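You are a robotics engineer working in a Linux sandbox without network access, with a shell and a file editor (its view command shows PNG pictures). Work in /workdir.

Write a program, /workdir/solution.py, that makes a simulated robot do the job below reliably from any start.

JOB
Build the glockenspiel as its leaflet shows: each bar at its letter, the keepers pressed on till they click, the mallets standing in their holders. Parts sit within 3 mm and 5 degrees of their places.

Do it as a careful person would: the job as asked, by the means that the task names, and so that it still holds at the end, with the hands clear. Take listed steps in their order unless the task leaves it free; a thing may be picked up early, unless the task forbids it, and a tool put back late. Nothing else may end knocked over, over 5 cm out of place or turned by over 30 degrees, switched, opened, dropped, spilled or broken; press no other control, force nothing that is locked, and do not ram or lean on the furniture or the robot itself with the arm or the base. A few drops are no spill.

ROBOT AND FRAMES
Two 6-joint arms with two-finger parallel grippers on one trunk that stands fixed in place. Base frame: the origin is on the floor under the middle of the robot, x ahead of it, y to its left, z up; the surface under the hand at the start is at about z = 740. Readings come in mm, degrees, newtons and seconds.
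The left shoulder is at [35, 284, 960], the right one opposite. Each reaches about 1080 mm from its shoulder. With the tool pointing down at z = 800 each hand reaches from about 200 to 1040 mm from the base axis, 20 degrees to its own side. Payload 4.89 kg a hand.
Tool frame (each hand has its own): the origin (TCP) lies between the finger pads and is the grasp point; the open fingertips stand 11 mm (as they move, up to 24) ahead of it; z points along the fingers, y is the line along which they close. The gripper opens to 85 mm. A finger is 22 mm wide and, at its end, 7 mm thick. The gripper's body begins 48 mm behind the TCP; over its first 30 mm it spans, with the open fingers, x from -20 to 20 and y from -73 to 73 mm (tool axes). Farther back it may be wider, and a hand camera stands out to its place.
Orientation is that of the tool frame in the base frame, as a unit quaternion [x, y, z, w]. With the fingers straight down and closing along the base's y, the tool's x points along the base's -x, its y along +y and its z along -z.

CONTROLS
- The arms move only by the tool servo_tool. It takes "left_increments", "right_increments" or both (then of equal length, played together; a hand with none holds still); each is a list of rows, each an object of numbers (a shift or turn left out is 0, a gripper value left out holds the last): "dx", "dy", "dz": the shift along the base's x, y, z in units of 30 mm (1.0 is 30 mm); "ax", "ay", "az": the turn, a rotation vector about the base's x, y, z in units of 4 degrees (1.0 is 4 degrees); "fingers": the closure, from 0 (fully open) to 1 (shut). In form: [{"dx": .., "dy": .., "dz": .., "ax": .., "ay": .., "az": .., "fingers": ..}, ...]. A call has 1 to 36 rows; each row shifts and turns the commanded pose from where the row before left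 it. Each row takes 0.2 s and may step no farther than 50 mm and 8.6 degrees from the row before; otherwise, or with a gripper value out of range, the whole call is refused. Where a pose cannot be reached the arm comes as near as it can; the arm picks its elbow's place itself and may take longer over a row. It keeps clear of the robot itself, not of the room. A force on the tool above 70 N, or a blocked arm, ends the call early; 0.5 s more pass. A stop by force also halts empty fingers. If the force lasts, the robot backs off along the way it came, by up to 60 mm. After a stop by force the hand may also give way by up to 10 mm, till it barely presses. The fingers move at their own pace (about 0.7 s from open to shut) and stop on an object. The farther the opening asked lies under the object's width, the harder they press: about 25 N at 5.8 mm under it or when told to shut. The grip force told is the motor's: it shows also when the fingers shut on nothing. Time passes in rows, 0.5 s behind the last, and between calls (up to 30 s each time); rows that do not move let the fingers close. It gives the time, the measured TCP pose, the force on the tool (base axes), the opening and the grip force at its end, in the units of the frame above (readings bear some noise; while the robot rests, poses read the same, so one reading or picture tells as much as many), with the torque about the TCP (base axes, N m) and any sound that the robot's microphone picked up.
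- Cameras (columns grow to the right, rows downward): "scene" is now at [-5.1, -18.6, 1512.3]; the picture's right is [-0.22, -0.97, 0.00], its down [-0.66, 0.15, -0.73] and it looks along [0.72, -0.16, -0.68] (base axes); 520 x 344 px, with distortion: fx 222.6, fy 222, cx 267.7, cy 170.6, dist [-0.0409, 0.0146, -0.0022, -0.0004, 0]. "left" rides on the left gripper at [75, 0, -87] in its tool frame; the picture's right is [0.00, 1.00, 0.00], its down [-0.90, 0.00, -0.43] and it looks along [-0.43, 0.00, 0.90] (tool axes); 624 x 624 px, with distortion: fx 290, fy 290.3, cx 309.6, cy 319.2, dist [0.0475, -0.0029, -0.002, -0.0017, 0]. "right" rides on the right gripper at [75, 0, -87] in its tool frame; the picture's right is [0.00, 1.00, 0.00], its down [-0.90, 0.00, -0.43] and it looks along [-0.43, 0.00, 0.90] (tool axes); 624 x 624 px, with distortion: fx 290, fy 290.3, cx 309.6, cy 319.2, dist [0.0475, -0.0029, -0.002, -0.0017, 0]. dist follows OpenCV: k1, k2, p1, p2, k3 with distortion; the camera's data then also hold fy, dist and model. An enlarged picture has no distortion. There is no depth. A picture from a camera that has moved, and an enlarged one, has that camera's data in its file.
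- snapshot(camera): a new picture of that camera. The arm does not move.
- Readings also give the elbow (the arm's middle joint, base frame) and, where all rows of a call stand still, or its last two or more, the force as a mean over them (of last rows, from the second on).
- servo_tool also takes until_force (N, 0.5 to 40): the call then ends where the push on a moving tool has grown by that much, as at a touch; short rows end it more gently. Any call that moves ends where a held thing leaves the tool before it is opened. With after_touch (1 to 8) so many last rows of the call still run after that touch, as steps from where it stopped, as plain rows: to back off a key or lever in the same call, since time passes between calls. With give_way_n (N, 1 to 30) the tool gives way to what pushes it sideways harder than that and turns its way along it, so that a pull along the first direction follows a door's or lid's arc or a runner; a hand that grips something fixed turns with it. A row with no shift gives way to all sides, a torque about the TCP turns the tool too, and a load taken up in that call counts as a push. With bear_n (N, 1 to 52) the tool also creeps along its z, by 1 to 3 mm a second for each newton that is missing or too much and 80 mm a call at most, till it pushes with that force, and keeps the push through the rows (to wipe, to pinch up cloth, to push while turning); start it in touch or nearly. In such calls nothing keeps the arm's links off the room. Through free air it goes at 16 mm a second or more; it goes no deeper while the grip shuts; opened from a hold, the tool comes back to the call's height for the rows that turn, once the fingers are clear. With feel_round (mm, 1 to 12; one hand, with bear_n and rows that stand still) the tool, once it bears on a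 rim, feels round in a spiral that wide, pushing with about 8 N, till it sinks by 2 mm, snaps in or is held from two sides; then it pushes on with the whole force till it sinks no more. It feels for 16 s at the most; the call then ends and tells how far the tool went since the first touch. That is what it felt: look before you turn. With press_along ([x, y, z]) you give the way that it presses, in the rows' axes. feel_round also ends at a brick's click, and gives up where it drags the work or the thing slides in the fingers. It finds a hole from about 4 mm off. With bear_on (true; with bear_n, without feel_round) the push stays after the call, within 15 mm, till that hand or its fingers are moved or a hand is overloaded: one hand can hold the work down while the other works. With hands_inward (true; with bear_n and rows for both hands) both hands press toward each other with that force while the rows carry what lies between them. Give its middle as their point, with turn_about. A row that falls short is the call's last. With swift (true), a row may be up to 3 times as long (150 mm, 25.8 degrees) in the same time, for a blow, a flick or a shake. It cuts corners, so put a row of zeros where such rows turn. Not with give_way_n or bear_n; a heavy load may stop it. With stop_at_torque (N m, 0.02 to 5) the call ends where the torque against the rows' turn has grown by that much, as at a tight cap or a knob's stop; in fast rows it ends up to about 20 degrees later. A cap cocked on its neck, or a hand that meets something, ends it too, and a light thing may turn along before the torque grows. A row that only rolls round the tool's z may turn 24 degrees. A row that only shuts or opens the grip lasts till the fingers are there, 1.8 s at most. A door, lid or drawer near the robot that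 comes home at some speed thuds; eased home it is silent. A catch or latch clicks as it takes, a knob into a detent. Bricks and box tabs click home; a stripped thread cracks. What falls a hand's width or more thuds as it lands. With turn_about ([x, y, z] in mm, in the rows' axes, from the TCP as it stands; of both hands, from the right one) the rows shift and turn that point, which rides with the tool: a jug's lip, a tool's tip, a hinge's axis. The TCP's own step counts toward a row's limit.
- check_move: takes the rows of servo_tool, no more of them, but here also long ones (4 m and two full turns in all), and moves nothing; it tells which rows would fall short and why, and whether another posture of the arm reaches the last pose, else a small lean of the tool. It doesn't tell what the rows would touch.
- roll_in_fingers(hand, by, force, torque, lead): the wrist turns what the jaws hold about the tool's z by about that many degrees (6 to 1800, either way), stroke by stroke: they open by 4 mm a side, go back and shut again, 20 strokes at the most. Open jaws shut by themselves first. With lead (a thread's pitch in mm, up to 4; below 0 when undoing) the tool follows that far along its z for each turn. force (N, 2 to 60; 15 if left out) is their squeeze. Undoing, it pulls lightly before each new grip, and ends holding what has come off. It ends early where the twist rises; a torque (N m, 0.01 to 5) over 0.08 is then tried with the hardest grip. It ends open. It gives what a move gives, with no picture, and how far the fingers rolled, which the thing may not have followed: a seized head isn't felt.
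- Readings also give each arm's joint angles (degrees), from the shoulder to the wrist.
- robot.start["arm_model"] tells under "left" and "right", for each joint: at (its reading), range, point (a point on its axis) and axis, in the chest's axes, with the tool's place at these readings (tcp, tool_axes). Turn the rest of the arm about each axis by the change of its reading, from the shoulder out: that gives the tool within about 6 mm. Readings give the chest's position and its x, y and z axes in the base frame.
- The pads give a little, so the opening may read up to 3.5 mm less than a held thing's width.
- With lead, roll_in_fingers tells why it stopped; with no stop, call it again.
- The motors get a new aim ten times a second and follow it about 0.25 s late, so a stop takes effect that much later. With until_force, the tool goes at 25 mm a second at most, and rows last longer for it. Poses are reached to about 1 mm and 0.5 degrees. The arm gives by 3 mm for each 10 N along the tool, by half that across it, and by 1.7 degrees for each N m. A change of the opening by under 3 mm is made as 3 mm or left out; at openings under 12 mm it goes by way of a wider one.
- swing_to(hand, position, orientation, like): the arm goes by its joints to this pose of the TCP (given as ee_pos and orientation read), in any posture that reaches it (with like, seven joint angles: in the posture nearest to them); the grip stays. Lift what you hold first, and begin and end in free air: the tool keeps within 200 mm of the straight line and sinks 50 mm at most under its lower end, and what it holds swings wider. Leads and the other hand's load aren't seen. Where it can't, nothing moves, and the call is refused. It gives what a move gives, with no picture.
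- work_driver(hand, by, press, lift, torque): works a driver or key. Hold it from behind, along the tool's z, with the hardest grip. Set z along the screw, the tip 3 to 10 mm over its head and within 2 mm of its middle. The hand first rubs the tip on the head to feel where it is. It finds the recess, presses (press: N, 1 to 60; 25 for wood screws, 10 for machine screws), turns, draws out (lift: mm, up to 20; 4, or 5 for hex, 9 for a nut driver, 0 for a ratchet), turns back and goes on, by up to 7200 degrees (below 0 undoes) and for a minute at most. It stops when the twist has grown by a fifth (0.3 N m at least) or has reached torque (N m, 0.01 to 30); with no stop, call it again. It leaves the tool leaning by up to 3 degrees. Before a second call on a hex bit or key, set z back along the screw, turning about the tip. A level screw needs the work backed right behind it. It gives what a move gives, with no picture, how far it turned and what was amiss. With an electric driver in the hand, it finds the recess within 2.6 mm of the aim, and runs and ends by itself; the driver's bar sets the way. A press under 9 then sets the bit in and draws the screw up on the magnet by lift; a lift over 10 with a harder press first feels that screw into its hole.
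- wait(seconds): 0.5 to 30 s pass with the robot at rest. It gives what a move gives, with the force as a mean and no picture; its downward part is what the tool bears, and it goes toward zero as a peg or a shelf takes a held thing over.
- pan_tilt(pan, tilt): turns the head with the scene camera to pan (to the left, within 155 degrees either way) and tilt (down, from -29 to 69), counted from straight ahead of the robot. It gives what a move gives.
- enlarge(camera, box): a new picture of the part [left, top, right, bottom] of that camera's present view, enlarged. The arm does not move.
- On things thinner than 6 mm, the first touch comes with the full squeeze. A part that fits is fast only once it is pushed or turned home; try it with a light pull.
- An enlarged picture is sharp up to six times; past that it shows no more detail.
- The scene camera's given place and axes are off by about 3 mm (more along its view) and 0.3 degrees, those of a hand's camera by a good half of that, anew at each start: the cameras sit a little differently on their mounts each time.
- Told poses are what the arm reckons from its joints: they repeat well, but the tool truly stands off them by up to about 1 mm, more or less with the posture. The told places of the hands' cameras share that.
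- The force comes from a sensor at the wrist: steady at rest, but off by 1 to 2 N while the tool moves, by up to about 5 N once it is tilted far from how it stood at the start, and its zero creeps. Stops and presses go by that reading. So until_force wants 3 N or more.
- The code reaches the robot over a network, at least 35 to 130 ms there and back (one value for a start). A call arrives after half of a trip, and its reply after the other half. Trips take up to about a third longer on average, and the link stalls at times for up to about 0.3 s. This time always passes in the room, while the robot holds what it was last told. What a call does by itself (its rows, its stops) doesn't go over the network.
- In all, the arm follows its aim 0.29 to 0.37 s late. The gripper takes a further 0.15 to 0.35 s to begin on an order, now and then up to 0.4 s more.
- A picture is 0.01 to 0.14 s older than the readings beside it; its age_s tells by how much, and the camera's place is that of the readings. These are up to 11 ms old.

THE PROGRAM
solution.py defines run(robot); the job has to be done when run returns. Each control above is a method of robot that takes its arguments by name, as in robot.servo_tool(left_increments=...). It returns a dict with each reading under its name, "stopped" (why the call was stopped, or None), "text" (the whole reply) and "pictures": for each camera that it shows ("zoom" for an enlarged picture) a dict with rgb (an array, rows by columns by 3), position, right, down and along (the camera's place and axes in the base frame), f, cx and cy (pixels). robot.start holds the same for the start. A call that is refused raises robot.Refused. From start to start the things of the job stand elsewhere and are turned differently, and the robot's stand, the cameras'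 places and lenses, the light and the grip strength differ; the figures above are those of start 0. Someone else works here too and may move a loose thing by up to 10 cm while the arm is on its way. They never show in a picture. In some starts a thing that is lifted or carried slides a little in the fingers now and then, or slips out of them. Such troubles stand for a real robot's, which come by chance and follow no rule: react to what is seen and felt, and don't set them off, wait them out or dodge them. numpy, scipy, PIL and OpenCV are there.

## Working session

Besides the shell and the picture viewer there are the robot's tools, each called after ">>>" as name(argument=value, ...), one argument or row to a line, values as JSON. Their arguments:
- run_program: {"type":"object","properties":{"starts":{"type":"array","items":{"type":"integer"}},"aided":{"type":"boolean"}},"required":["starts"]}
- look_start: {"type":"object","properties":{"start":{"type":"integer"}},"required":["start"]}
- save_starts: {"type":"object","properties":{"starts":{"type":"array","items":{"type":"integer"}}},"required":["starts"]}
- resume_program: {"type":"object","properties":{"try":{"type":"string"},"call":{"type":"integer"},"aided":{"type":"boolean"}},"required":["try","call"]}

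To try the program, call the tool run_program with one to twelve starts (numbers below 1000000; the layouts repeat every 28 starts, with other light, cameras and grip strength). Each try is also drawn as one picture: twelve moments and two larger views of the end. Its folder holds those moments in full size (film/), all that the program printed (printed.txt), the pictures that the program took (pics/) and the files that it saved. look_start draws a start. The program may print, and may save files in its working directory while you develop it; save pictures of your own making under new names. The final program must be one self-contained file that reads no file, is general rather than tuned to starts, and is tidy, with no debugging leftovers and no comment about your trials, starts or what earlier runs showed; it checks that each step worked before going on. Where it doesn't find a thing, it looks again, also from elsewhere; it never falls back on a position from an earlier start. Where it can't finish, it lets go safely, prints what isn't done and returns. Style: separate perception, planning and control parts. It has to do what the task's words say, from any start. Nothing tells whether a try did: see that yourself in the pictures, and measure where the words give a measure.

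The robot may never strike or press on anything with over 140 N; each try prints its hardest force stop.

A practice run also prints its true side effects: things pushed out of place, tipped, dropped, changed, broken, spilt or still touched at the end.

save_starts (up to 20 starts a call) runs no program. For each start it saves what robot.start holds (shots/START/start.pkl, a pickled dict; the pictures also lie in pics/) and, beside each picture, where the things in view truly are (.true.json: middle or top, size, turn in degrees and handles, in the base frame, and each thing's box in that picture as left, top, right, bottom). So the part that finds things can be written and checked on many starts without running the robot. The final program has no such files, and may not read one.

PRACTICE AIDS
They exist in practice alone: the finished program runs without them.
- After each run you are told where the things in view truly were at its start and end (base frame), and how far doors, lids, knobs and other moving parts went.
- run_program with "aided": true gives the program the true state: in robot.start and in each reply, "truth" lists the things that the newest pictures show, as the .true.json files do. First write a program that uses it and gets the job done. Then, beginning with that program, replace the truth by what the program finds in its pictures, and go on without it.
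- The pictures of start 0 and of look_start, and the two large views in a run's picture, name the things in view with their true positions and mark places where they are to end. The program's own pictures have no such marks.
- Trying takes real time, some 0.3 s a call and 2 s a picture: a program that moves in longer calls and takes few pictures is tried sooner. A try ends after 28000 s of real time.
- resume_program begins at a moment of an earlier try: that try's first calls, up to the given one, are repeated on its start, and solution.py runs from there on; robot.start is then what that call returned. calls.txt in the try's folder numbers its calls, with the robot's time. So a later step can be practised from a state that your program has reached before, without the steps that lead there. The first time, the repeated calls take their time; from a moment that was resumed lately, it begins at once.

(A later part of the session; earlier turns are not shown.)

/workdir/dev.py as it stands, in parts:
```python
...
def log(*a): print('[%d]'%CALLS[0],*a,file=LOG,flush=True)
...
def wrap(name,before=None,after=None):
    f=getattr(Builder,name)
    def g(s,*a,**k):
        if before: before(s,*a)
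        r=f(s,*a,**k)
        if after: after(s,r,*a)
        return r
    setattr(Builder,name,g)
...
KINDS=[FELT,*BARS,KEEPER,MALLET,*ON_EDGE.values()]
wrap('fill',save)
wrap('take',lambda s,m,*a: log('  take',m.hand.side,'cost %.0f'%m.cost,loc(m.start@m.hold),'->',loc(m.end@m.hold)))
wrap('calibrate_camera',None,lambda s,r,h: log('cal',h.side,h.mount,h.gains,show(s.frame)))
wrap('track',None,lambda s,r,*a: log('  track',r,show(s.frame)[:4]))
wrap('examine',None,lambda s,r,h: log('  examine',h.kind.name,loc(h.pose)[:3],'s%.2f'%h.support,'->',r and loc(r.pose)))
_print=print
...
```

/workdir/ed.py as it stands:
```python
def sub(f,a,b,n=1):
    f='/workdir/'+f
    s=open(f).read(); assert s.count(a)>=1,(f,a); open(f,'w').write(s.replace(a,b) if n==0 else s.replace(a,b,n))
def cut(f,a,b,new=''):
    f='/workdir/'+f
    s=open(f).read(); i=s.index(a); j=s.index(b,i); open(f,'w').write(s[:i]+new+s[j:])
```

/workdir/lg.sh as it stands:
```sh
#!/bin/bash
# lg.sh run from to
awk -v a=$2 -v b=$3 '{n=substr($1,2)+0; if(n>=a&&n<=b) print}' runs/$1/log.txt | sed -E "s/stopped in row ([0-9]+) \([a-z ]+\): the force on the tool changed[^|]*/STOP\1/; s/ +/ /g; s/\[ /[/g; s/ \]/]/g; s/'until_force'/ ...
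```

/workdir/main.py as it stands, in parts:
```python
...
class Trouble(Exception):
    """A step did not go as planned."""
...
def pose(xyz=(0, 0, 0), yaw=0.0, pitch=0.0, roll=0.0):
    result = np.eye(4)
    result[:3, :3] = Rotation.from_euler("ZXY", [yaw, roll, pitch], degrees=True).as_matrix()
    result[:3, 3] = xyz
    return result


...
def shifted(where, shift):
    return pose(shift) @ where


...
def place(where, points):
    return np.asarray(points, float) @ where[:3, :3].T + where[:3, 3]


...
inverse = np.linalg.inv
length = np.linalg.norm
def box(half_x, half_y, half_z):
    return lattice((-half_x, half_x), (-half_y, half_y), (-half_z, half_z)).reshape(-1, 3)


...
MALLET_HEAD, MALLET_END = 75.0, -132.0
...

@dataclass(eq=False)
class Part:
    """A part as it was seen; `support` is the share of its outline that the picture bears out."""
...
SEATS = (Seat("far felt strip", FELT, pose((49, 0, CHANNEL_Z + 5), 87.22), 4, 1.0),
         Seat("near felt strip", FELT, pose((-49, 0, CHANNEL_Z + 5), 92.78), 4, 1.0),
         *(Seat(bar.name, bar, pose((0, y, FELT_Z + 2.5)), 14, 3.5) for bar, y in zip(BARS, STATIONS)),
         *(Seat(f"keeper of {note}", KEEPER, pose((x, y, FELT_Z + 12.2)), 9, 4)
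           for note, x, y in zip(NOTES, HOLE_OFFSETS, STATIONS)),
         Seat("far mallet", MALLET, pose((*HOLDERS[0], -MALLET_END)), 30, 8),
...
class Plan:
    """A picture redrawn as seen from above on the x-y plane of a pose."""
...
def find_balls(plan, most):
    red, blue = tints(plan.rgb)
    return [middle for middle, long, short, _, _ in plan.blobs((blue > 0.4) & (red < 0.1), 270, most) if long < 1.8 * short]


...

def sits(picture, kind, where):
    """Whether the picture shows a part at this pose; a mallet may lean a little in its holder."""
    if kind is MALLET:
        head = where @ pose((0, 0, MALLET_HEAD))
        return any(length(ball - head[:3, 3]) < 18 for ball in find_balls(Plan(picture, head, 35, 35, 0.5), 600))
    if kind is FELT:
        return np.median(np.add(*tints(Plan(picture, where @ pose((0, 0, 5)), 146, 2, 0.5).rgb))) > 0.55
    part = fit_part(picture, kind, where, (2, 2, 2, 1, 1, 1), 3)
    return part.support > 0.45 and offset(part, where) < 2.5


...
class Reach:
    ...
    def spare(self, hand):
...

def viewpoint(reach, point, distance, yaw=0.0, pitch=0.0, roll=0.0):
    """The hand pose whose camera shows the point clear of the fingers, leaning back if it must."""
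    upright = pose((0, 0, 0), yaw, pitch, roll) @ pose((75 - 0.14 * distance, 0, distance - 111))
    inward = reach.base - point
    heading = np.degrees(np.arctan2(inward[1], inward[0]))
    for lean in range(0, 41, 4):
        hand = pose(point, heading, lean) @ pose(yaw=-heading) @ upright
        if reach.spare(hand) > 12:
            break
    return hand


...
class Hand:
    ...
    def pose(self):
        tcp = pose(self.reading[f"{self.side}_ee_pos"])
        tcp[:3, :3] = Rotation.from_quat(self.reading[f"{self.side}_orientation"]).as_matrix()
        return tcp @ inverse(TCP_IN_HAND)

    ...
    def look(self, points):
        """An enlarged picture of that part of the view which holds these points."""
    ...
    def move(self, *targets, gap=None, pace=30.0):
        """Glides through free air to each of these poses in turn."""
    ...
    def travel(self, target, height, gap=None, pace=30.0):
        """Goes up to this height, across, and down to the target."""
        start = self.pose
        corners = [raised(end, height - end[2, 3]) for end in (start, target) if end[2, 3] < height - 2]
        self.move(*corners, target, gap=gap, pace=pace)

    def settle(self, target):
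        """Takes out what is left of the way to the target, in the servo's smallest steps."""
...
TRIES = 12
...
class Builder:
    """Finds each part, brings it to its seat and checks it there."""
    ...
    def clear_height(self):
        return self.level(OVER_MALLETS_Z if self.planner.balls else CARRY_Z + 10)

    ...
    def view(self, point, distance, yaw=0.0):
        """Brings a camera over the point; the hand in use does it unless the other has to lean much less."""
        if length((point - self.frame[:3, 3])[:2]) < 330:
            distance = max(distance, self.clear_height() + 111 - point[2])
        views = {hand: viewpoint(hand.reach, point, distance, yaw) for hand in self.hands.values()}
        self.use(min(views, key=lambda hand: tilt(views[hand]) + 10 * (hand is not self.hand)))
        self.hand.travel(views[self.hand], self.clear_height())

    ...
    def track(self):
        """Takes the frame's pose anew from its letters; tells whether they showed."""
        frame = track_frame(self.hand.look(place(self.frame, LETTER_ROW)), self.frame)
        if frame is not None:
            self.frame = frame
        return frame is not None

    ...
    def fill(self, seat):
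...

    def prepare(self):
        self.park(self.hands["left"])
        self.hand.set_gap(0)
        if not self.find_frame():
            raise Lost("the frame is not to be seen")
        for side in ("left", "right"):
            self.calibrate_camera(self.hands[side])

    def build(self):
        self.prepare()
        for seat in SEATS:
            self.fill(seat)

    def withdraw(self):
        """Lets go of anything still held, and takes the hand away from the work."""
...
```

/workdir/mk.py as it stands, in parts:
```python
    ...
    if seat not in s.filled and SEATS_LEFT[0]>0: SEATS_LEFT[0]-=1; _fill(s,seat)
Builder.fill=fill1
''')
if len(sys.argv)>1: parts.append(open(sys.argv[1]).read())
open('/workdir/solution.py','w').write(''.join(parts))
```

>>> resume_program(
  try="041_start28",
  call=441,
  aided=true,
)

```text
start 28: the program ran to its end; ended at 916 s after 76 calls; force stops 0; side effects: none; picture: runs/042_start28/film.png
truly, at the start (base frame, mm): felt strip middle [763.0, -264.0, 753.0], turned -90.0 degrees; mallet middle [652.0, -243.0, 761.0], turned 0.0 degrees; felt strip middle [726.0, -264.0, 753.0], turned -90.0 degrees; mallet middle [687.0, -275.0, 761.0], turned 180.0 degrees; low c note bar middle [829.0, 23.0, 758.0], turned 0.0 degrees; d note bar middle [886.0, -551.0, 758.0], turned 0.0 degrees; e note bar middle [943.0, 23.0, 758.0], turned 0.0 degrees; f note bar middle [772.0, -551.0, 758.0], turned 0.0 degrees; g note bar middle [772.0, 23.0, 758.0], turned 0.0 degrees; a note bar middle [943.0, -551.0, 758.0], turned 0.0 degrees; b note bar middle [886.0, 23.0, 758.0], turned 0.0 degrees; high c note bar middle [829.0, -551.0, 758.0], turned 0.0 degrees; rubber keeper middle [708.0,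 -49.0, 755.0], turned -90.0 degrees; rubber keeper middle [731.0, -452.0, 755.0], turned 2.0 degrees; rubber keeper middle [668.0, -6.0, 755.0], turned -90.0 degrees; rubber keeper middle [668.0, -522.0, 755.0], turned -90.0 degrees
truly, at the end (base frame, mm): felt strip middle [940.0, -245.0, 785.0], turned -93.0 degrees; mallet middle [910.0, -427.0, 869.0], turned 19.0 degrees; felt strip middle [842.0, -245.0, 785.0], turned -87.0 degrees; mallet middle [865.0, -426.0, 869.0], turned 162.0 degrees; low c note bar middle [891.0, -111.0, 792.0], turned 90.0 degrees; d note bar middle [890.0, -149.0, 792.0], turned 90.0 degrees; e note bar middle [890.0, -187.0, 792.0], turned -90.0 degrees; f note bar middle [891.0, -225.0, 792.0], turned 90.0 degrees; g note bar middle [891.0, -263.0, 792.0], turned 90.0 degrees; a note bar middle [891.0, -301.0, 792.0], turned 90.0 degrees; b note bar middle [891.0, -339.0, 792.0], turned -90.0 degrees; high c note bar middle [891.0, -378.0, 792.0], turned 90.0 degrees; rubber keeper middle [933.0, -150.0, 802.0], turned -90.0 degrees; rubber keeper middle [930.0, -188.0, 802.0], turned -91.0 degrees; rubber keeper middle [935.0, -112.0, 802.0], turned 21.0 degrees; rubber keeper middle [929.0, -226.0, 802.0], turned -132.0 degrees
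The glockenspiel is built.
```

```bash
cd /workdir && grep -E "TRUTH|fit end|STOP|until_force': 4" runs/042_start28/log.txt | cut -c1-230
```

```text
[461]   fit end s0.71 [ -60.71 -180.88  132.01    0.24    0.24    0.1 ] d [ 0.04 -0.22 -0.    0.1   0.48 -0.  ] tip [ -61.25 -180.66    0.01]
[464] TRUTH above [([22.4, -180.6, 141.1], 1)] [  22.32 -180.99  164.95   -0.17    0.08    0.03]
[466]      r 36 {'until_force': 4} [  24.98 -180.42  129.45    0.32  -50.67    0.16] F [-0.9  0.8 -0.4] T [-1.2 -3.4 -0.9] gap 7.7 35.0 stopped in row 36 (right hand): the force on the tool changed by as much as was asked; the com
[467] TRUTH held [([21.4, -180.6, 108.1], 1)] [  21.95 -180.65  131.98    0.35   -0.02    0.05]
[469] TRUTH open [([19.4, -181.6, 108.1], 2)] [  21.95 -180.65  131.98    0.35   -0.02    0.05]
[471] TRUTH open+1s [([19.4, -181.6, 108.1], 2)] [  21.95 -180.65  131.98    0.35   -0.02    0.05]
[473] TRUTH back [([19.4, -181.6, 108.1], 2)] [ -24.55 -181.26  169.48    0.24   -0.02    0.09]
[477] TRUTH checked [([19.8, -181.1, 108.3], 2)] [  24.6  -131.02  257.33    0.33   46.52    0.04]
[499]   fit end s0.70 [ -59.83 -180.48  132.01   -0.1     0.23   -0.35] d [ 0.02 -0.02  0.   -0.29  0.36  0.  ] tip [ -60.37 -181.28    0.01]
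[503] TRUTH above [([19.6, -181.6, 108.2], 2), ([-30.4, -180.5, 141.2], 1)] [ -29.95 -180.44  165.3    -0.01   -0.13    0.11]
[505]      r 36 {'until_force': 4} [ -28.09 -180.7   128.68   -0.3   -50.93    0.2 ] F [-1.9  0.7  1.8] T [-1.  -4.  -0.8] gap 7.7 34.7 
[506] TRUTH held [([19.6, -181.6, 108.2], 2), ([-30.4, -180.5, 108.2], 1)] [ -30.8  -180.73  131.77   -0.01   -0.38    0.11]
[508] TRUTH open [([19.6, -181.6, 108.2], 2), ([-25.4, -180.5, 108.2], 2)] [ -30.71 -180.63  128.73   -0.01    0.13    0.12]
[510] TRUTH open+1s [([19.6, -181.6, 108.2], 2), ([-25.4, -180.5, 108.2], 2)] [ -30.71 -180.63  128.73   -0.01    0.13    0.12]
[512] TRUTH back [([19.6, -181.6, 108.2], 2), ([-25.4, -180.5, 108.2], 2)] [ -76.58 -180.54  168.08   -0.11   -0.02    0.16]
[516] TRUTH checked [([20.0, -181.4, 108.3], 2), ([-25.0, -180.2, 108.3], 2)] [ -15.73 -130.17  253.86    0.11   50.54    0.29]
```

```bash
cd /workdir && cat > p1.py <<'EOF'
from ed import *
sub('src/d_find.py','''def sits(picture, kind, where):''','''def head_offset(picture, head):
    """The way from this point to the mallet's head that is next to it at its height; without end if there is none."""
    offsets = [ball - head for ball in find_balls(Plan(picture, pose(head), 35, 35, 0.5), 600)]
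    return min(offsets, key=length, default=np.full(3, np.inf))


def sits(picture, kind, where):''')
sub('src/d_find.py','''        head = where @ pose((0, 0, MALLET_HEAD))
        return any(length(ball - head[:3, 3]) < 18 for ball in find_balls(Plan(picture, head, 35, 35, 0.5), 600))
''','''        return length(head_offset(picture, place(where, (0, 0, MALLET_HEAD)))) < 18
''')
cut('src/e_plan.py','def viewpoint(','@dataclass(eq=False)\nclass Hold','''def leaning_back(reach, point, upright):
    """The hand pose `upright`, given from the point, leaned about it as far as the arm's reach calls for."""
    inward = reach.base - point
    heading = np.degrees(np.arctan2(inward[1], inward[0]))
    for lean in range(0, 41, 4):
        hand = pose(point, heading, lean) @ pose(yaw=-heading) @ upright
        if reach.spare(hand) > 12:
            break
    return hand


def viewpoint(reach, point, distance, yaw=0.0, pitch=0.0, roll=0.0):
    """The hand pose whose camera shows the point clear of the fingers."""
    upright = pose((0, 0, 0), yaw, pitch, roll) @ pose((75 - 0.14 * distance, 0, distance - 111))
    return leaning_back(reach, point, upright)


''')
sub('src/g_job.py','''    def prepare(self):''','''    def ease_upright(self, head, lean):
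        """Guides a leaning mallet's head to its place with the fingers loosely round it, so that it stands free."""
        hand, clear = self.hand, pose((0, 0, 30))
        around = leaning_back(hand.reach, head, pose((0, 0, -6), np.degrees(np.arctan2(lean[1], lean[0])) % 180 - 90))
        hand.travel(shifted(around, lean) @ clear, self.clear_height(), gap=27)
        hand.settle(shifted(around, lean) @ clear)
        hand.move(shifted(around, lean), pace=10)
        hand.move(shifted(around, -0.2 * lean), pace=1.5)
        hand.settle(around)
        hand.move(around @ clear, pace=5)

    def straighten_mallets(self):
        """Looks at the mallets' heads, and eases each mallet off the wall of its holder."""
        for _ in range(TRIES):
            self.view(place(self.frame, (-30, -130, 100)), 260)
            self.track()
            heads = place(self.frame, self.planner.balls)
            picture = self.hand.look(np.vstack([box(35, 35, 0) + head for head in heads]))
            lean, head = max(((head_offset(picture, head), head) for head in heads), key=lambda pair: length(pair[0]))
            if length(lean) < 3.5:
                return
            if length(lean) > 18:
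                break
            self.ease_upright(head, lean)
        raise Trouble("a mallet does not stand upright")

    def prepare(self):''')
sub('src/g_job.py','''            self.fill(seat)
''','''            self.fill(seat)
        self.straighten_mallets()
''')
sub('dev.py',"wrap('fill',save)","""wrap('fill',save)
wrap('ease_upright',lambda s,h,l: log('  ease',place(inverse(s.frame),h),l))
_ho=head_offset
def head_offset(p,h):
    r=_ho(p,h); log('   head',r); return r""")
sub('mk.py',"Builder.fill=fill1\n","""Builder.fill=fill1
_sm=Builder.straighten_mallets
Builder.straighten_mallets=lambda s: _sm(s) if len(s.filled)==len(SEATS) else None
""")
EOF
python3 p1.py && echo "NSEATS=2" > e8.py && python3 mk.py e8.py 041_start28 441 041_start35 426 041_start36 579 041_start33 491; grep -n "balls" main.py
```

```text
[783.6, 749.7, 1127.2, 932.6]
617:def find_balls(plan, most):
623:    for middle in find_balls(plan, 1000):
721:    offsets = [ball - head for ball in find_balls(Plan(picture, pose(head), 35, 35, 0.5), 600)]
874:        self.blocked, self.balls = [], []
885:        for x, y, z in place(inverse(local), np.reshape(self.balls, (-1, 3))):
1164:        return self.level(OVER_MALLETS_Z if self.planner.balls else CARRY_Z + 10)
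1187:            self.hand.travel(viewpoint(self.hand.reach, point, 390 if self.planner.balls else 340), self.clear_height())
1397:            self.planner.balls.append(place(seat.pose, (0, 0, MALLET_HEAD)))
1465:                self.planner.balls.pop()
1513:            heads = place(self.frame, self.planner.balls)
```

>>> resume_program(
  try="041_start28",
  call=441,
  aided=true,
)

```text
start 28: the program ran to its end; ended at 944 s after 85 calls; force stops 0; side effects: none; picture: runs/043_start28/film.png
truly, at the start (base frame, mm): felt strip middle [763.0, -264.0, 753.0], turned -90.0 degrees; mallet middle [652.0, -243.0, 761.0], turned 0.0 degrees; felt strip middle [726.0, -264.0, 753.0], turned -90.0 degrees; mallet middle [687.0, -275.0, 761.0], turned 180.0 degrees; low c note bar middle [829.0, 23.0, 758.0], turned 0.0 degrees; d note bar middle [886.0, -551.0, 758.0], turned 0.0 degrees; e note bar middle [943.0, 23.0, 758.0], turned 0.0 degrees; f note bar middle [772.0, -551.0, 758.0], turned 0.0 degrees; g note bar middle [772.0, 23.0, 758.0], turned 0.0 degrees; a note bar middle [943.0, -551.0, 758.0], turned 0.0 degrees; b note bar middle [886.0, 23.0, 758.0], turned 0.0 degrees; high c note bar middle [829.0, -551.0, 758.0], turned 0.0 degrees; rubber keeper middle [708.0, -49.0, 755.0], turned -90.0 degrees; rubber keeper middle [731.0, -452.0, 755.0], turned 2.0 degrees; rubber keeper middle [668.0, -6.0, 755.0], turned -90.0 degrees; rubber keeper middle [668.0, -522.0, 755.0], turned -90.0 degrees
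truly, at the end (base frame, mm): felt strip middle [940.0, -245.0, 785.0], turned -93.0 degrees; mallet middle [914.0, -426.0, 869.0], turned 20.0 degrees; felt strip middle [842.0, -245.0, 785.0], turned -87.0 degrees; mallet middle [862.0, -427.0, 869.0], turned 161.0 degrees; low c note bar middle [891.0, -111.0, 792.0], turned 90.0 degrees; d note bar middle [890.0, -149.0, 792.0], turned 90.0 degrees; e note bar middle [890.0, -187.0, 792.0], turned -90.0 degrees; f note bar middle [891.0, -225.0, 792.0], turned 90.0 degrees; g note bar middle [891.0, -263.0, 792.0], turned 90.0 degrees; a note bar middle [891.0, -301.0, 792.0], turned 90.0 degrees; b note bar middle [891.0, -339.0, 792.0], turned -90.0 degrees; high c note bar middle [891.0, -378.0, 792.0], turned 90.0 degrees; rubber keeper middle [922.0, -378.0, 802.0], turned 65.0 degrees
The glockenspiel is built.
```

```bash
cd /workdir && ./lg.sh $(ls runs | tail -1) 0 999 170 | sed -n '/SEAT near/,$p' | tail -22
```

```text
[484] r 1 {} [-202.4 -8.9 -1.8 89.8 40.1 -0.4] F [3. -1. -0.9] T [-0.9 -2.1 1.1] gap 7.7 34.7 
[485] r 4 {uf: 12} [-203.6 -8.9 13.3 89.8 40.1 -0.1] F [-0.7 -1.1 -1.5] T [-0.9 -1.2 0.5] gap 7.7 34.4 
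[488] track True [890.1 -245.6 760.9 0.0]
[491] r 27 {uf: 3} [-57.8 -180.9 128.0 -0.4 -50.0 0.1] F [-1.1 0.5 -0.7] T [-0.9 -3.7 -0.6] gap 7.7 35.2 STOP20
[492] track True [889.8 -245.4 760.8 0.1]
[493] fit end s0.7 [-59.9 -181.2 132.0 -0.0 0.4 -0.0] d [0.0 -0.0 -0. -0. 0.6 0.] tip [-60.9 -181.3 0.0]
[496] r 36 {uf: 4} [-27.7 -180.9 128.0 -0.5 -50.5 0.0] F [-1.4 0.7 -0.6] T [-1.4 -4. -1.] gap 7.7 34.4 STOP36
[497] r 1 {} [-27.7 -180.9 128.0 -0.5 -50.5 0.0] F [-1.7 1.2 -1.6] T [-1.7 -3.6 -1.4] gap 14.4 0.0 
[500] track True [889.6 -245.7 760.7 0.1]
[501] head [1.1 -0.3 0.]
[503] track True [889.3 -245.8 760.6 0.1]
[504] head [-1.2 -6.7 0.]
[504] head [1.3 -0.4 0.]
[504] ease [22. -180.7 207.] [-1.2 -6.7 0.]
[512] track True [889.8 -245.7 760.4 0.1]
[513] head [7.6 -1.7 0.]
[513] head [0.9 -0.3 0.]
[513] ease [22. -180.7 207.] [7.6 -1.7 0.]
[524] track True [889.7 -245.7 760.6 0.1]
[525] head [2.1 0.6 0.]
[525] head [0.8 -0.4 0.]
[526] PRINT The glockenspiel is built.
```

```bash
cd /workdir && ls && wc -l src/*.py && cat mk.py && cat e8.py
```

```text
ba1.py
cols.py
dev.py
drop.py
e0.py
e1.py
e2.py
e3.py
e4.py
e5.py
e6.py
e7.py
e8.py
ed.py
lg.sh
lib0.py
lib1.py
m2.py
m3.py
m4.py
m5.py
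main.py
mk.py
mo.py
p1.py
pics
reach.py
runs
sets.pkl
shots
sm.sh
solution.py
src
src_025
src_033
start0
t1.py
t10.py
t11.py
t12.py
t13.py
t14.py
t15.py
t16.py
t17.py
t18.py
t19.py
t2.py
t20.py
t21.py
t22.py
t23.py
t24.py
t25.py
t3.py
t4.py
t5.py
t6.py
t7.py
t8.py
t9.py
tools.py
v
   74 src/a_base.py
  158 src/b_kit.py
  185 src/c_see.py
  315 src/d_find.py
  271 src/e_plan.py
  127 src/f_move.py
  422 src/g_job.py
 1552 total
import sys,glob,base64,re,pickle
parts=[open(f).read() for f in sorted(glob.glob('/workdir/src/[a-z]_*.py'))]
open('/workdir/main.py','w').write(''.join(parts))
if len(sys.argv)>1: parts.append('\n\n'+open('/workdir/dev.py').read())
if len(sys.argv)>2:
    table={}
    for run,call in zip(sys.argv[2::2],sys.argv[3::2]):
        call=int(call); d=f'/workdir/runs/{run}'
        sc=max(k for k in [int(f.split('_')[-1][:-4]) for f in glob.glob(f'{d}/state_*.pkl')] if k<=call)
        line=[l for l in open(f'{d}/calls.txt') if l.split() and l.split()[0]==str(call)][0]
        t=float(re.findall(r'[\d.]+',line)[-1]) if not re.search(r't ?=? ?([\d.]+)',line) else float(re.search(r't ?=? ?([\d.]+)',line)[1])
        table[t]=(call,open(f'{d}/state_{sc}.pkl','rb').read(),open(f'{d}/start.pkl','rb').read())
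    print(list(table))
    parts.append(f'''
import base64
TABLE=pickle.loads(base64.b64decode({base64.b64encode(pickle.dumps(table))!r}))
_run=run
def run(robot):
    global STATE,START
    CALLS[0],STATE,START=TABLE[min(TABLE,key=lambda t:abs(t-robot.start['t']))]; STATE=pickle.loads(STATE); START=pickle.loads(START)
    for v in START['pictures'].values(): v['rgb']=np.zeros((*v['rgb'].shape[:2],3),np.uint8)
    _run(robot)
_Hinit=Hand.__init__
def hinit(s,robot,side):
    now=robot.start; robot.start=START; _Hinit(s,robot,side); robot.start=now
    s.reading=robot.r.wait(seconds=0.5); CALLS[0]+=1
Hand.__init__=hinit
def prep(s):
    s.frame=STATE['frame']; s.loose[:]=[Part(KINDS[k],p,q) for k,p,q in STATE['loose']]; s.rack_slots=STATE['slots']; s.filled[:]=list(SEATS[:STATE['filled']]); s.planner.balls=[place(q.pose,(0,0,75)) for q in s.filled if q.kind is MALLET]
    s.hand=max(s.hands.values(),key=lambda h:h.pose[0,3])
    for k,h in s.hands.items(): h.mount,h.gains=STATE['cal'][k]
    global SEATS_LEFT
    SEATS_LEFT=[globals().get('NSEATS',99)]
Builder.prepare=prep
_fill=Builder.fill
def fill1(s,seat):
    if seat not in s.filled and SEATS_LEFT[0]>0: SEATS_LEFT[0]-=1; _fill(s,seat)
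Builder.fill=fill1
_sm=Builder.straighten_mallets
Builder.straighten_mallets=lambda s: _sm(s) if len(s.filled)==len(SEATS) else None
''')
if len(sys.argv)>1: parts.append(open(sys.argv[1]).read())
open('/workdir/solution.py','w').write(''.join(parts))
NSEATS=2
```

```bash
cd /workdir && cat src/g_job.py
```

```text
# =============================================================================
# The job
# =============================================================================
TRIES = 12
CARRY_Z, OVER_MALLETS_Z, LANE_X = 62.0, 250.0, -145.0
OVERVIEWS = ((830, -160), (830, -380), (700, -250), (800, 0))
CALIBRATION_VIEWS = ((0, 0, 0), (80, 0, 0), (0, -32, 0), (0, -10, 25), (-60, -10, 0))
SURVEYS = (lattice((-165, -20), (-300, -20, 260)).reshape(-1, 3),
           lattice((-260, -90, 30), (-400, -160, 120, 360)).reshape(-1, 3))
QUARTERS = [box(85, 110, 0) + (x, y, 0) for x in (-85, 55) for y in (-95, 95)]
PECKS = {FELT: ((0, 0), (0, 1), (0, -1), (0, 2), (0, -2), (1, 0), (-1, 0), (1, 1), (-1, 1), (1, -1), (-1, -1)),
         MALLET: ((0, 0), (2, 0), (-2, 0), (0, 2), (0, -2), (2, 2), (-2, 2), (2, -2), (-2, -2))}
LETTER_ROW = box(18, 148, 0) + LETTERS.mean(0)


class Builder:
    """Finds each part, brings it to its seat and checks it there."""

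    def __init__(self, robot):
        self.hands = {side: Hand(robot, side) for side in ("right", "left")}
        self.hand = self.hands["right"]
        self.frame = pose((0, 0, ROUGH_PLATE_HEIGHT))
        self.loose, self.rack_slots, self.filled = [], [], []
        self.planner = Planner(list(self.hands.values()), self.loose, self.filled)
        self.held = None

    # ---- getting about ----
    def level(self, z):
        return self.frame[2, 3] + z

    def clear_height(self):
        return self.level(OVER_MALLETS_Z if self.planner.balls else CARRY_Z + 10)

    def park(self, hand):
        hand.travel(pose((480, 480 * np.sign(hand.reach.base[1]), 1020)), self.clear_height() + 40, gap=0)

    def use(self, hand):
        if hand is not self.hand:
            self.park(self.hand)
            self.hand = hand

    def view(self, point, distance, yaw=0.0):
        """Brings a camera over the point; the hand in use does it unless the other has to lean much less."""
        if length((point - self.frame[:3, 3])[:2]) < 330:
            distance = max(distance, self.clear_height() + 111 - point[2])
        views = {hand: viewpoint(hand.reach, point, distance, yaw) for hand in self.hands.values()}
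        self.use(min(views, key=lambda hand: tilt(views[hand]) + 10 * (hand is not self.hand)))
        self.hand.travel(views[self.hand], self.clear_height())

    # ---- the frame ----
    def find_frame(self):
        """Seeks the frame from several places; tells whether it was found."""
        for x, y in OVERVIEWS:
            point = np.array([x, y * -np.sign(self.hand.reach.base[1]), self.level(0)])
            self.hand.travel(viewpoint(self.hand.reach, point, 390 if self.planner.balls else 340), self.clear_height())
            frame = search_frame(self.hand.look(box(400, 400, 0) + point), self.level(0))
            if frame is not None:
                self.frame = frame
                return True
        return False

    def calibrate_camera(self, hand):
        self.use(hand)
        side = np.sign(hand.reach.base[1])
        point, pictures = place(self.frame, (-80, 40 * side, 0)), []
        for yaw, pitch, roll in CALIBRATION_VIEWS:
            hand.move(viewpoint(hand.reach, point, 210, yaw, pitch, -side * roll))
            pictures.append(hand.look(place(self.frame, LETTER_ROW)))
        hand.mount, self.frame = calibrate(pictures, self.frame)
        hand.gains = colour_gains(pictures[0], self.frame)

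    def track(self):
        """Takes the frame's pose anew from its letters; tells whether they showed."""
        frame = track_frame(self.hand.look(place(self.frame, LETTER_ROW)), self.frame)
        if frame is not None:
            self.frame = frame
        return frame is not None

    def check_frame(self):
        """Looks whether the frame stands where it did, and seeks it if not."""
        for _ in range(2):
            self.view(place(self.frame, LETTERS.mean(0)), 260)
            if self.track() or not self.find_frame():
                return

    # ---- finding parts ----
    def is_seated(self, part):
        """Whether this is one of the parts that are already in."""
        seats = [self.frame @ seat.pose for seat in self.filled if seat.kind.family == part.kind.family]
        return any(length(part.picture.at_height(part.middle, seat[2, 3]) - seat[:3, 3]) < 12
                   and (part.kind not in BARS or abs(part.pose[:3, 0] @ seat[:3, 0]) > 0.99) for seat in seats)

    def note(self, parts):
        for part in parts:
            known = [other for other in self.loose
                     if other.kind.family == part.kind.family and length((other.middle - part.middle)[:2]) < 10]
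            if not self.is_seated(part) and all(part.support > other.support - 0.1 for other in known):
                self.loose[:] = [other for other in self.loose if other not in known] + [part]

    def look_from_side(self, bar):
        """Looks at a bar on its edge from the robot's side of it, for its true height and for its face."""
        where = bar.pose @ pose(yaw=180 * (bar.pose[0, 1] > 0))
        heading = angles(where)[0]
        self.view(place(pose(bar.middle, heading), (0, 130, 0)), 200, (heading + 90) % 180 - 90)
        return fit_from_side(self.hand.look(bar.surroundings(25)), bar.kind, where)

    def examine(self, hint):
        """Looks closely at a place where a part was seen; gives the part that is there, if any."""
        self.loose.remove(hint)
        self.view(hint.middle, 170 + 0.45 * hint.kind.size)
        area = hint.surroundings(50 if hint.kind.family == "edge" else 25)
        parts = find_parts(self.hand.look(area), self.frame, area, hint.kind)
        self.note(parts)
        parts = [part for part in parts if part in self.loose and part.kind is hint.kind]
        if not parts:
            return None
        part = min(parts, key=lambda part: length(part.middle - hint.middle))
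        self.loose.remove(part)
        if part.kind.family == "edge":
            return self.look_from_side(part)
        part = grounded(part, self.frame[2, 3])
        if part.kind is KEEPER and tilt(part.pose) < 45 and shows_hole(part):
            part.pose = part.pose @ pose(pitch=180)
        return part

    def locate(self, seat, near):
        """Finds a loose part for the seat, first where one was seen, then all over the table."""
        kinds = (seat.kind, ON_EDGE.get(seat.kind, seat.kind))
        views = [(kind, point, yaw + turn) for turn in (0, -40) for kind in dict.fromkeys(kinds)
                 for points, yaw in zip(SURVEYS, (0, 20))
                 for point in sorted(place(self.frame, points), key=lambda point: length(point - near))]
        while True:
            for _ in range(12):
                hints = [part for part in self.loose if part.kind in kinds]
                if not hints:
                    break
                part = self.examine(min(hints, key=lambda hint: length(hint.middle - near) + 500 * (hint.support < 0.7)))
                if part:
                    return part
            if not views:
                raise Lost(f"no {seat.kind.name} is to be seen")
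            kind, point, yaw = views.pop(0)
            self.view(point, 300, yaw)
            for area in (QUARTERS if kind is KEEPER else [box(170, 210, 0)]) + point:
                self.note(find_parts(self.hand.look(area), self.frame, area, kind))

    # ---- handling parts ----
    def take(self, move):
        hand, kind = move.hand, move.kind
        self.use(hand)
        hand.travel(move.start @ move.hold @ pose((0, 0, 30)), self.clear_height(), gap=kind.width + PLAY)
        level = np.abs(move.start[2, :3])
        picture = hand.look(Part(kind, move.start).surroundings(8))
        spread = np.r_[1.5 - 1.2 * level, 0.1 + 1.0 * level] * (0.02 if kind is FELT else 1, 1, 1, 1, 1, 1)
        part = fit_part(picture, kind, move.start, spread, 3.0)
        if part.support < 0.3:
            raise Trouble(f"the {kind.name} is no longer where it was")
        grip = part.pose @ move.hold
        hand.settle(grip @ pose((0, 0, 30)))
        unloaded = hand.force[2]
        self.planner.blocked.append(grip)
        if hand.feel(grip[:3, 3] - hand.pose[:3, 3], 5, step=2) > np.clip(move.slack, 1.5, 4):
            raise Trouble(f"something is in the way of the fingers at the {kind.name}")
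        if not hand.reading["stopped"]:
            hand.settle(grip)
        hand.set_gap(0)
        if not hand.holds(kind):
            raise Trouble(f"the fingers missed the {kind.name}")
        grip = hand.pose
        hand.feel((0, 0, 16), 12, step=4)
        if unloaded - hand.force[2] > 4.5:
            hand.move(grip)
            raise Trouble(f"the {kind.name} does not come along")
        self.planner.blocked.clear()
        move.hold = inverse(part.pose) @ grip
        move.hold[1, 3] = 0
        self.held = move
        self.check_grip(kind)
        if kind in BARS and abs(part.foot - self.level(RACK_Z)) < 2:
            self.rack_slots.append(part.pose)

    def carry(self, move, end):
        """Brings the held part to `end`, or as far over it as its way calls for."""
        hand, kind = move.hand, move.kind
        level = max(self.level(carry_height(move, self.frame, hand.pose, end @ move.hold)), Part(kind, end).foot)
        start, end = (resting(kind, where, level) @ move.hold for where in (hand.pose @ inverse(move.hold), end))
        hand.travel(end, max(start[2, 3], end[2, 3]))
        self.check_grip(kind)

    def line_up(self, move, end):
        """Brings the held part over the mat to before its seat, so that it crosses the frame by the shortest way."""
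        now = inverse(self.frame) @ move.hand.pose @ inverse(move.hold)
        if move.kind in (FELT, MALLET) or over_plate(now[:3, 3]):
            return
        if now[0, 3] > LANE_X + 30:
            self.carry(move, self.frame @ shifted(now, (LANE_X - now[0, 3], 0, 0)))
        self.carry(move, self.frame @ shifted(end, (LANE_X - end[0, 3], 0, 0)))

    def check_grip(self, kind):
        if not self.hand.holds(kind):
            raise Trouble(f"the {kind.name} slipped out of the fingers")

    def measure_hold(self, move):
        hand = move.hand
        guess = Part(move.kind, hand.pose @ inverse(move.hold))
        part = fit_held(hand.look(guess.surroundings(8)), move.kind, guess.pose, hand.gap)
        move.hold = inverse(part.pose) @ hand.pose

    def sight(self, move, end):
        """Holds the part where the camera also shows the frame's letters, and measures both."""
        hand = move.hand
        camera = (end @ move.hold @ hand.camera_in_hand)[:3, 3]
        places = [resting(move.kind, self.frame @ shifted(end, (-back, 0, 0)), self.level(CARRY_Z))
                  for back in np.arange(0, 141, 20) + max(camera[0] + 112, 0)]
        letters = place(self.frame, LETTERS)
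        places.sort(key=lambda over: hand.would_show(shifted(over @ move.hold, (10, 0, 0)), letters).sum() < 4)
        for over in places[:4]:
            self.carry(move, over)
            if self.track():
                return self.stand_mallet(move, end) if move.kind is MALLET else self.measure_hold(move)
        raise Trouble("the frame's letters do not show")

    def stand_mallet(self, move, end):
        """Stands the mallet on the plate before the holders, and measures where its end is."""
        hand = move.hand
        self.carry(move, self.frame @ shifted(end, (-60 - end[0, 3], 0, 0)))
        hand.move(raised(hand.pose, 25 - CARRY_Z))
        hand.feel((0, 0, -40), 3, step=1.5)
        if not hand.reading["stopped"]:
            raise Trouble("the mallet does not meet the plate")
        self.track()
        guess = Part(MALLET_FOOT, resting(MALLET, hand.pose @ inverse(move.hold), self.level(0)))
        part = fit_mallet_end(hand.look(guess.surroundings(20)), guess.pose)
        move.hold = inverse(part.pose) @ hand.pose
        hand.move(raised(hand.pose, HOLDER_Z + 12))

    def lower(self, seat, home):
        """Lowers the held part into its seat, feeling for the way in; tells whether it went in."""
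        hand, above = self.hand, raised(home, seat.depth + 3)
        hand.travel(above, hand.pose[2, 3] - 1)
        on_pins = seat.kind not in PECKS
        for x, y in PECKS.get(seat.kind, [(0, 0)]):
            self.check_grip(seat.kind)
            if hand.pose[2, 3] < above[2, 3] - 5:
                hand.move(raised(hand.pose, above[2, 3] - hand.pose[2, 3]))
            hand.settle(shifted(above, self.frame[:3, :3] @ (x, y, 0)))
            hand.feel((0, 0, -seat.depth - 6), 4 if seat.kind is MALLET else 7)
            if on_pins and hand.pose[2, 3] - home[2, 3] > seat.slack:
                hand.bear(10, feel_round=4)
            if hand.pose[2, 3] - home[2, 3] < seat.slack:
                return True
        return False

    def insert(self, move, seat):
        """Puts the held part into its seat and lets go; tells whether it clicked."""
        end = inverse(self.frame) @ move.end
        self.line_up(move, end)
        for _ in range(3):
            self.sight(move, end)
            if self.lower(seat, self.frame @ end @ move.hold):
                break
        else:
            raise Trouble("it does not go in")
        if seat.kind is MALLET:
            self.planner.balls.append(place(seat.pose, (0, 0, MALLET_HEAD)))
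        clicked = seat.kind is KEEPER and (self.hand.heard_click() or self.press(22) or self.press(30))
        self.release(seat.kind)
        return clicked

    def press(self, force):
        """Presses down; tells whether something clicked."""
        self.hand.bear(force)
        return self.hand.heard_click()

    def press_keeper(self, seat):
        """Presses the seat's keeper with the shut fingertips; tells whether it is home."""
        hand, end = self.planner.to_press(self.frame, self.frame @ seat.pose @ pose((0, 0, 7)))
        self.use(hand)
        hand.travel(raised(end, 12), self.clear_height(), gap=0)
        hand.settle(raised(end, 12))
        hand.feel((0, 0, -16), 5)
        home = self.press(35) or hand.pose[2, 3] - end[2, 3] < 0.8
        hand.move(raised(hand.pose, 20))
        return home

    def put_down(self, move):
        self.carry(move, move.end)
        self.measure_hold(move)
        home = move.end @ move.hold
        move.hand.move(raised(home, 15))
        move.hand.feel((0, 0, -19), 3, step=1.5)
        self.release(move.kind)
        self.loose.append(Part(move.kind, move.end))

    def release(self, kind):
        """Opens the fingers a little and backs off along them."""
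        self.held = None
        self.hand.set_gap(max(kind.width, self.hand.gap) + (5 if kind in BARS else PLAY))
        self.hand.move(self.hand.pose @ pose((0, 0, 60 if kind is MALLET else 40)))

    def let_go(self):
        """After trouble: puts down what the hand still holds, and gets clear."""
        move, hand, self.held = self.held, self.hand, None
        if move and hand.holds(move.kind):
            spots = free_spots(move.kind, self.frame, self.rack_slots, self.loose)
            ends = [move.start, *(end for spot in spots for end in twins(move.kind, spot))]
            move.end = min(ends, key=lambda end: self.planner.strain(hand, self.frame, end @ move.hold))
            self.put_down(move)
        elif hand.squeezes:
            hand.set_gap(hand.gap + PLAY)
            hand.move(hand.pose @ pose((0, 0, 40)))

    # ---- seats ----
    def is_filled(self, seat):
        """Looks, if need be from two places, whether the seat's part sits in it."""
        x, y, _ = seat.pose[:3, 3]
        for aside in (0, -1 if y > 0 else 1):
            if seat.kind is MALLET:
                self.view(place(self.frame, (x - 25, y + 50 - 30 * aside, 100)), 260)
            else:
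                self.view(place(self.frame, (-25, y + 50 * aside, FELT_Z)), 200 + 0.35 * seat.kind.size)
            self.track()
            due = Part(seat.kind, self.frame @ seat.pose)
            if sits(self.hand.look(due.surroundings(20 if seat.kind is MALLET else 10)), seat.kind, due.pose):
                return True
        return False

    def put_in(self, move, seat):
        self.take(move)
        clicked = self.insert(move, seat)
        if not clicked and not (self.is_filled(seat) and (seat.kind is not KEEPER or self.press_keeper(seat))):
            if seat.kind is MALLET:
                self.planner.balls.pop()
            self.loose.append(Part(seat.kind, self.frame @ seat.pose))
            raise Trouble("it does not sit right")
        self.filled.append(seat)

    def advance(self, part, seat):
        """Brings the part into its seat, or else to where it is easier to take."""
        if move := self.planner.to_seat(part, self.frame, seat):
            self.put_in(move, seat)
        elif move := self.planner.to_spot(part, self.frame, seat, free_spots(part.kind, self.frame, self.rack_slots, self.loose)):
            self.take(move)
            self.put_down(move)
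        else:
            raise Trouble("it is out of reach")

    def fill(self, seat):
        near, upset = place(self.frame, seat.pose[:3, 3] * (0, 2, 0) + (-120, 0, 0)), False
        for _ in range(TRIES):
            try:
                if upset:
                    self.let_go()
                    self.check_frame()
                self.advance(self.locate(seat, near), seat)
                upset = False
            except Trouble as trouble:
                print(f"{seat.name}: {trouble}")
                upset = True
            if seat in self.filled:
                return
            near = self.hand.pose[:3, 3]
        raise Trouble(f"the {seat.name} could not be put in")

    def ease_upright(self, head, lean):
        """Guides a leaning mallet's head to its place with the fingers loosely round it, so that it stands free."""
        hand, clear = self.hand, pose((0, 0, 30))
        around = leaning_back(hand.reach, head, pose((0, 0, -6), np.degrees(np.arctan2(lean[1], lean[0])) % 180 - 90))
        hand.travel(shifted(around, lean) @ clear, self.clear_height(), gap=27)
        hand.settle(shifted(around, lean) @ clear)
        hand.move(shifted(around, lean), pace=10)
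        hand.move(shifted(around, -0.2 * lean), pace=1.5)
        hand.settle(around)
        hand.move(around @ clear, pace=5)

    def straighten_mallets(self):
        """Looks at the mallets' heads, and eases each mallet off the wall of its holder."""
        for _ in range(TRIES):
            self.view(place(self.frame, (-30, -130, 100)), 260)
            self.track()
            heads = place(self.frame, self.planner.balls)
            picture = self.hand.look(np.vstack([box(35, 35, 0) + head for head in heads]))
            lean, head = max(((head_offset(picture, head), head) for head in heads), key=lambda pair: length(pair[0]))
            if length(lean) < 3.5:
                return
            if length(lean) > 18:
                break
            self.ease_upright(head, lean)
        raise Trouble("a mallet does not stand upright")

    def prepare(self):
        self.park(self.hands["left"])
        self.hand.set_gap(0)
        if not self.find_frame():
            raise Lost("the frame is not to be seen")
        for side in ("left", "right"):
            self.calibrate_camera(self.hands[side])

    def build(self):
        self.prepare()
        for seat in SEATS:
            self.fill(seat)
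        self.straighten_mallets()

    def withdraw(self):
        """Lets go of anything still held, and takes the hand away from the work."""
        for step in (self.let_go, self.let_go, partial(self.park, self.hand)):
            with suppress(Trouble):
                step()


def run(robot):
    builder = Builder(robot)
    try:
        builder.build()
    except (Trouble, Lost) as trouble:
        print(f"Stopped: {trouble}")
    builder.withdraw()
    left = [seat.name for seat in SEATS if seat not in builder.filled]
    print("Not done: " + ", ".join(left) if left else "The glockenspiel is built.")
```

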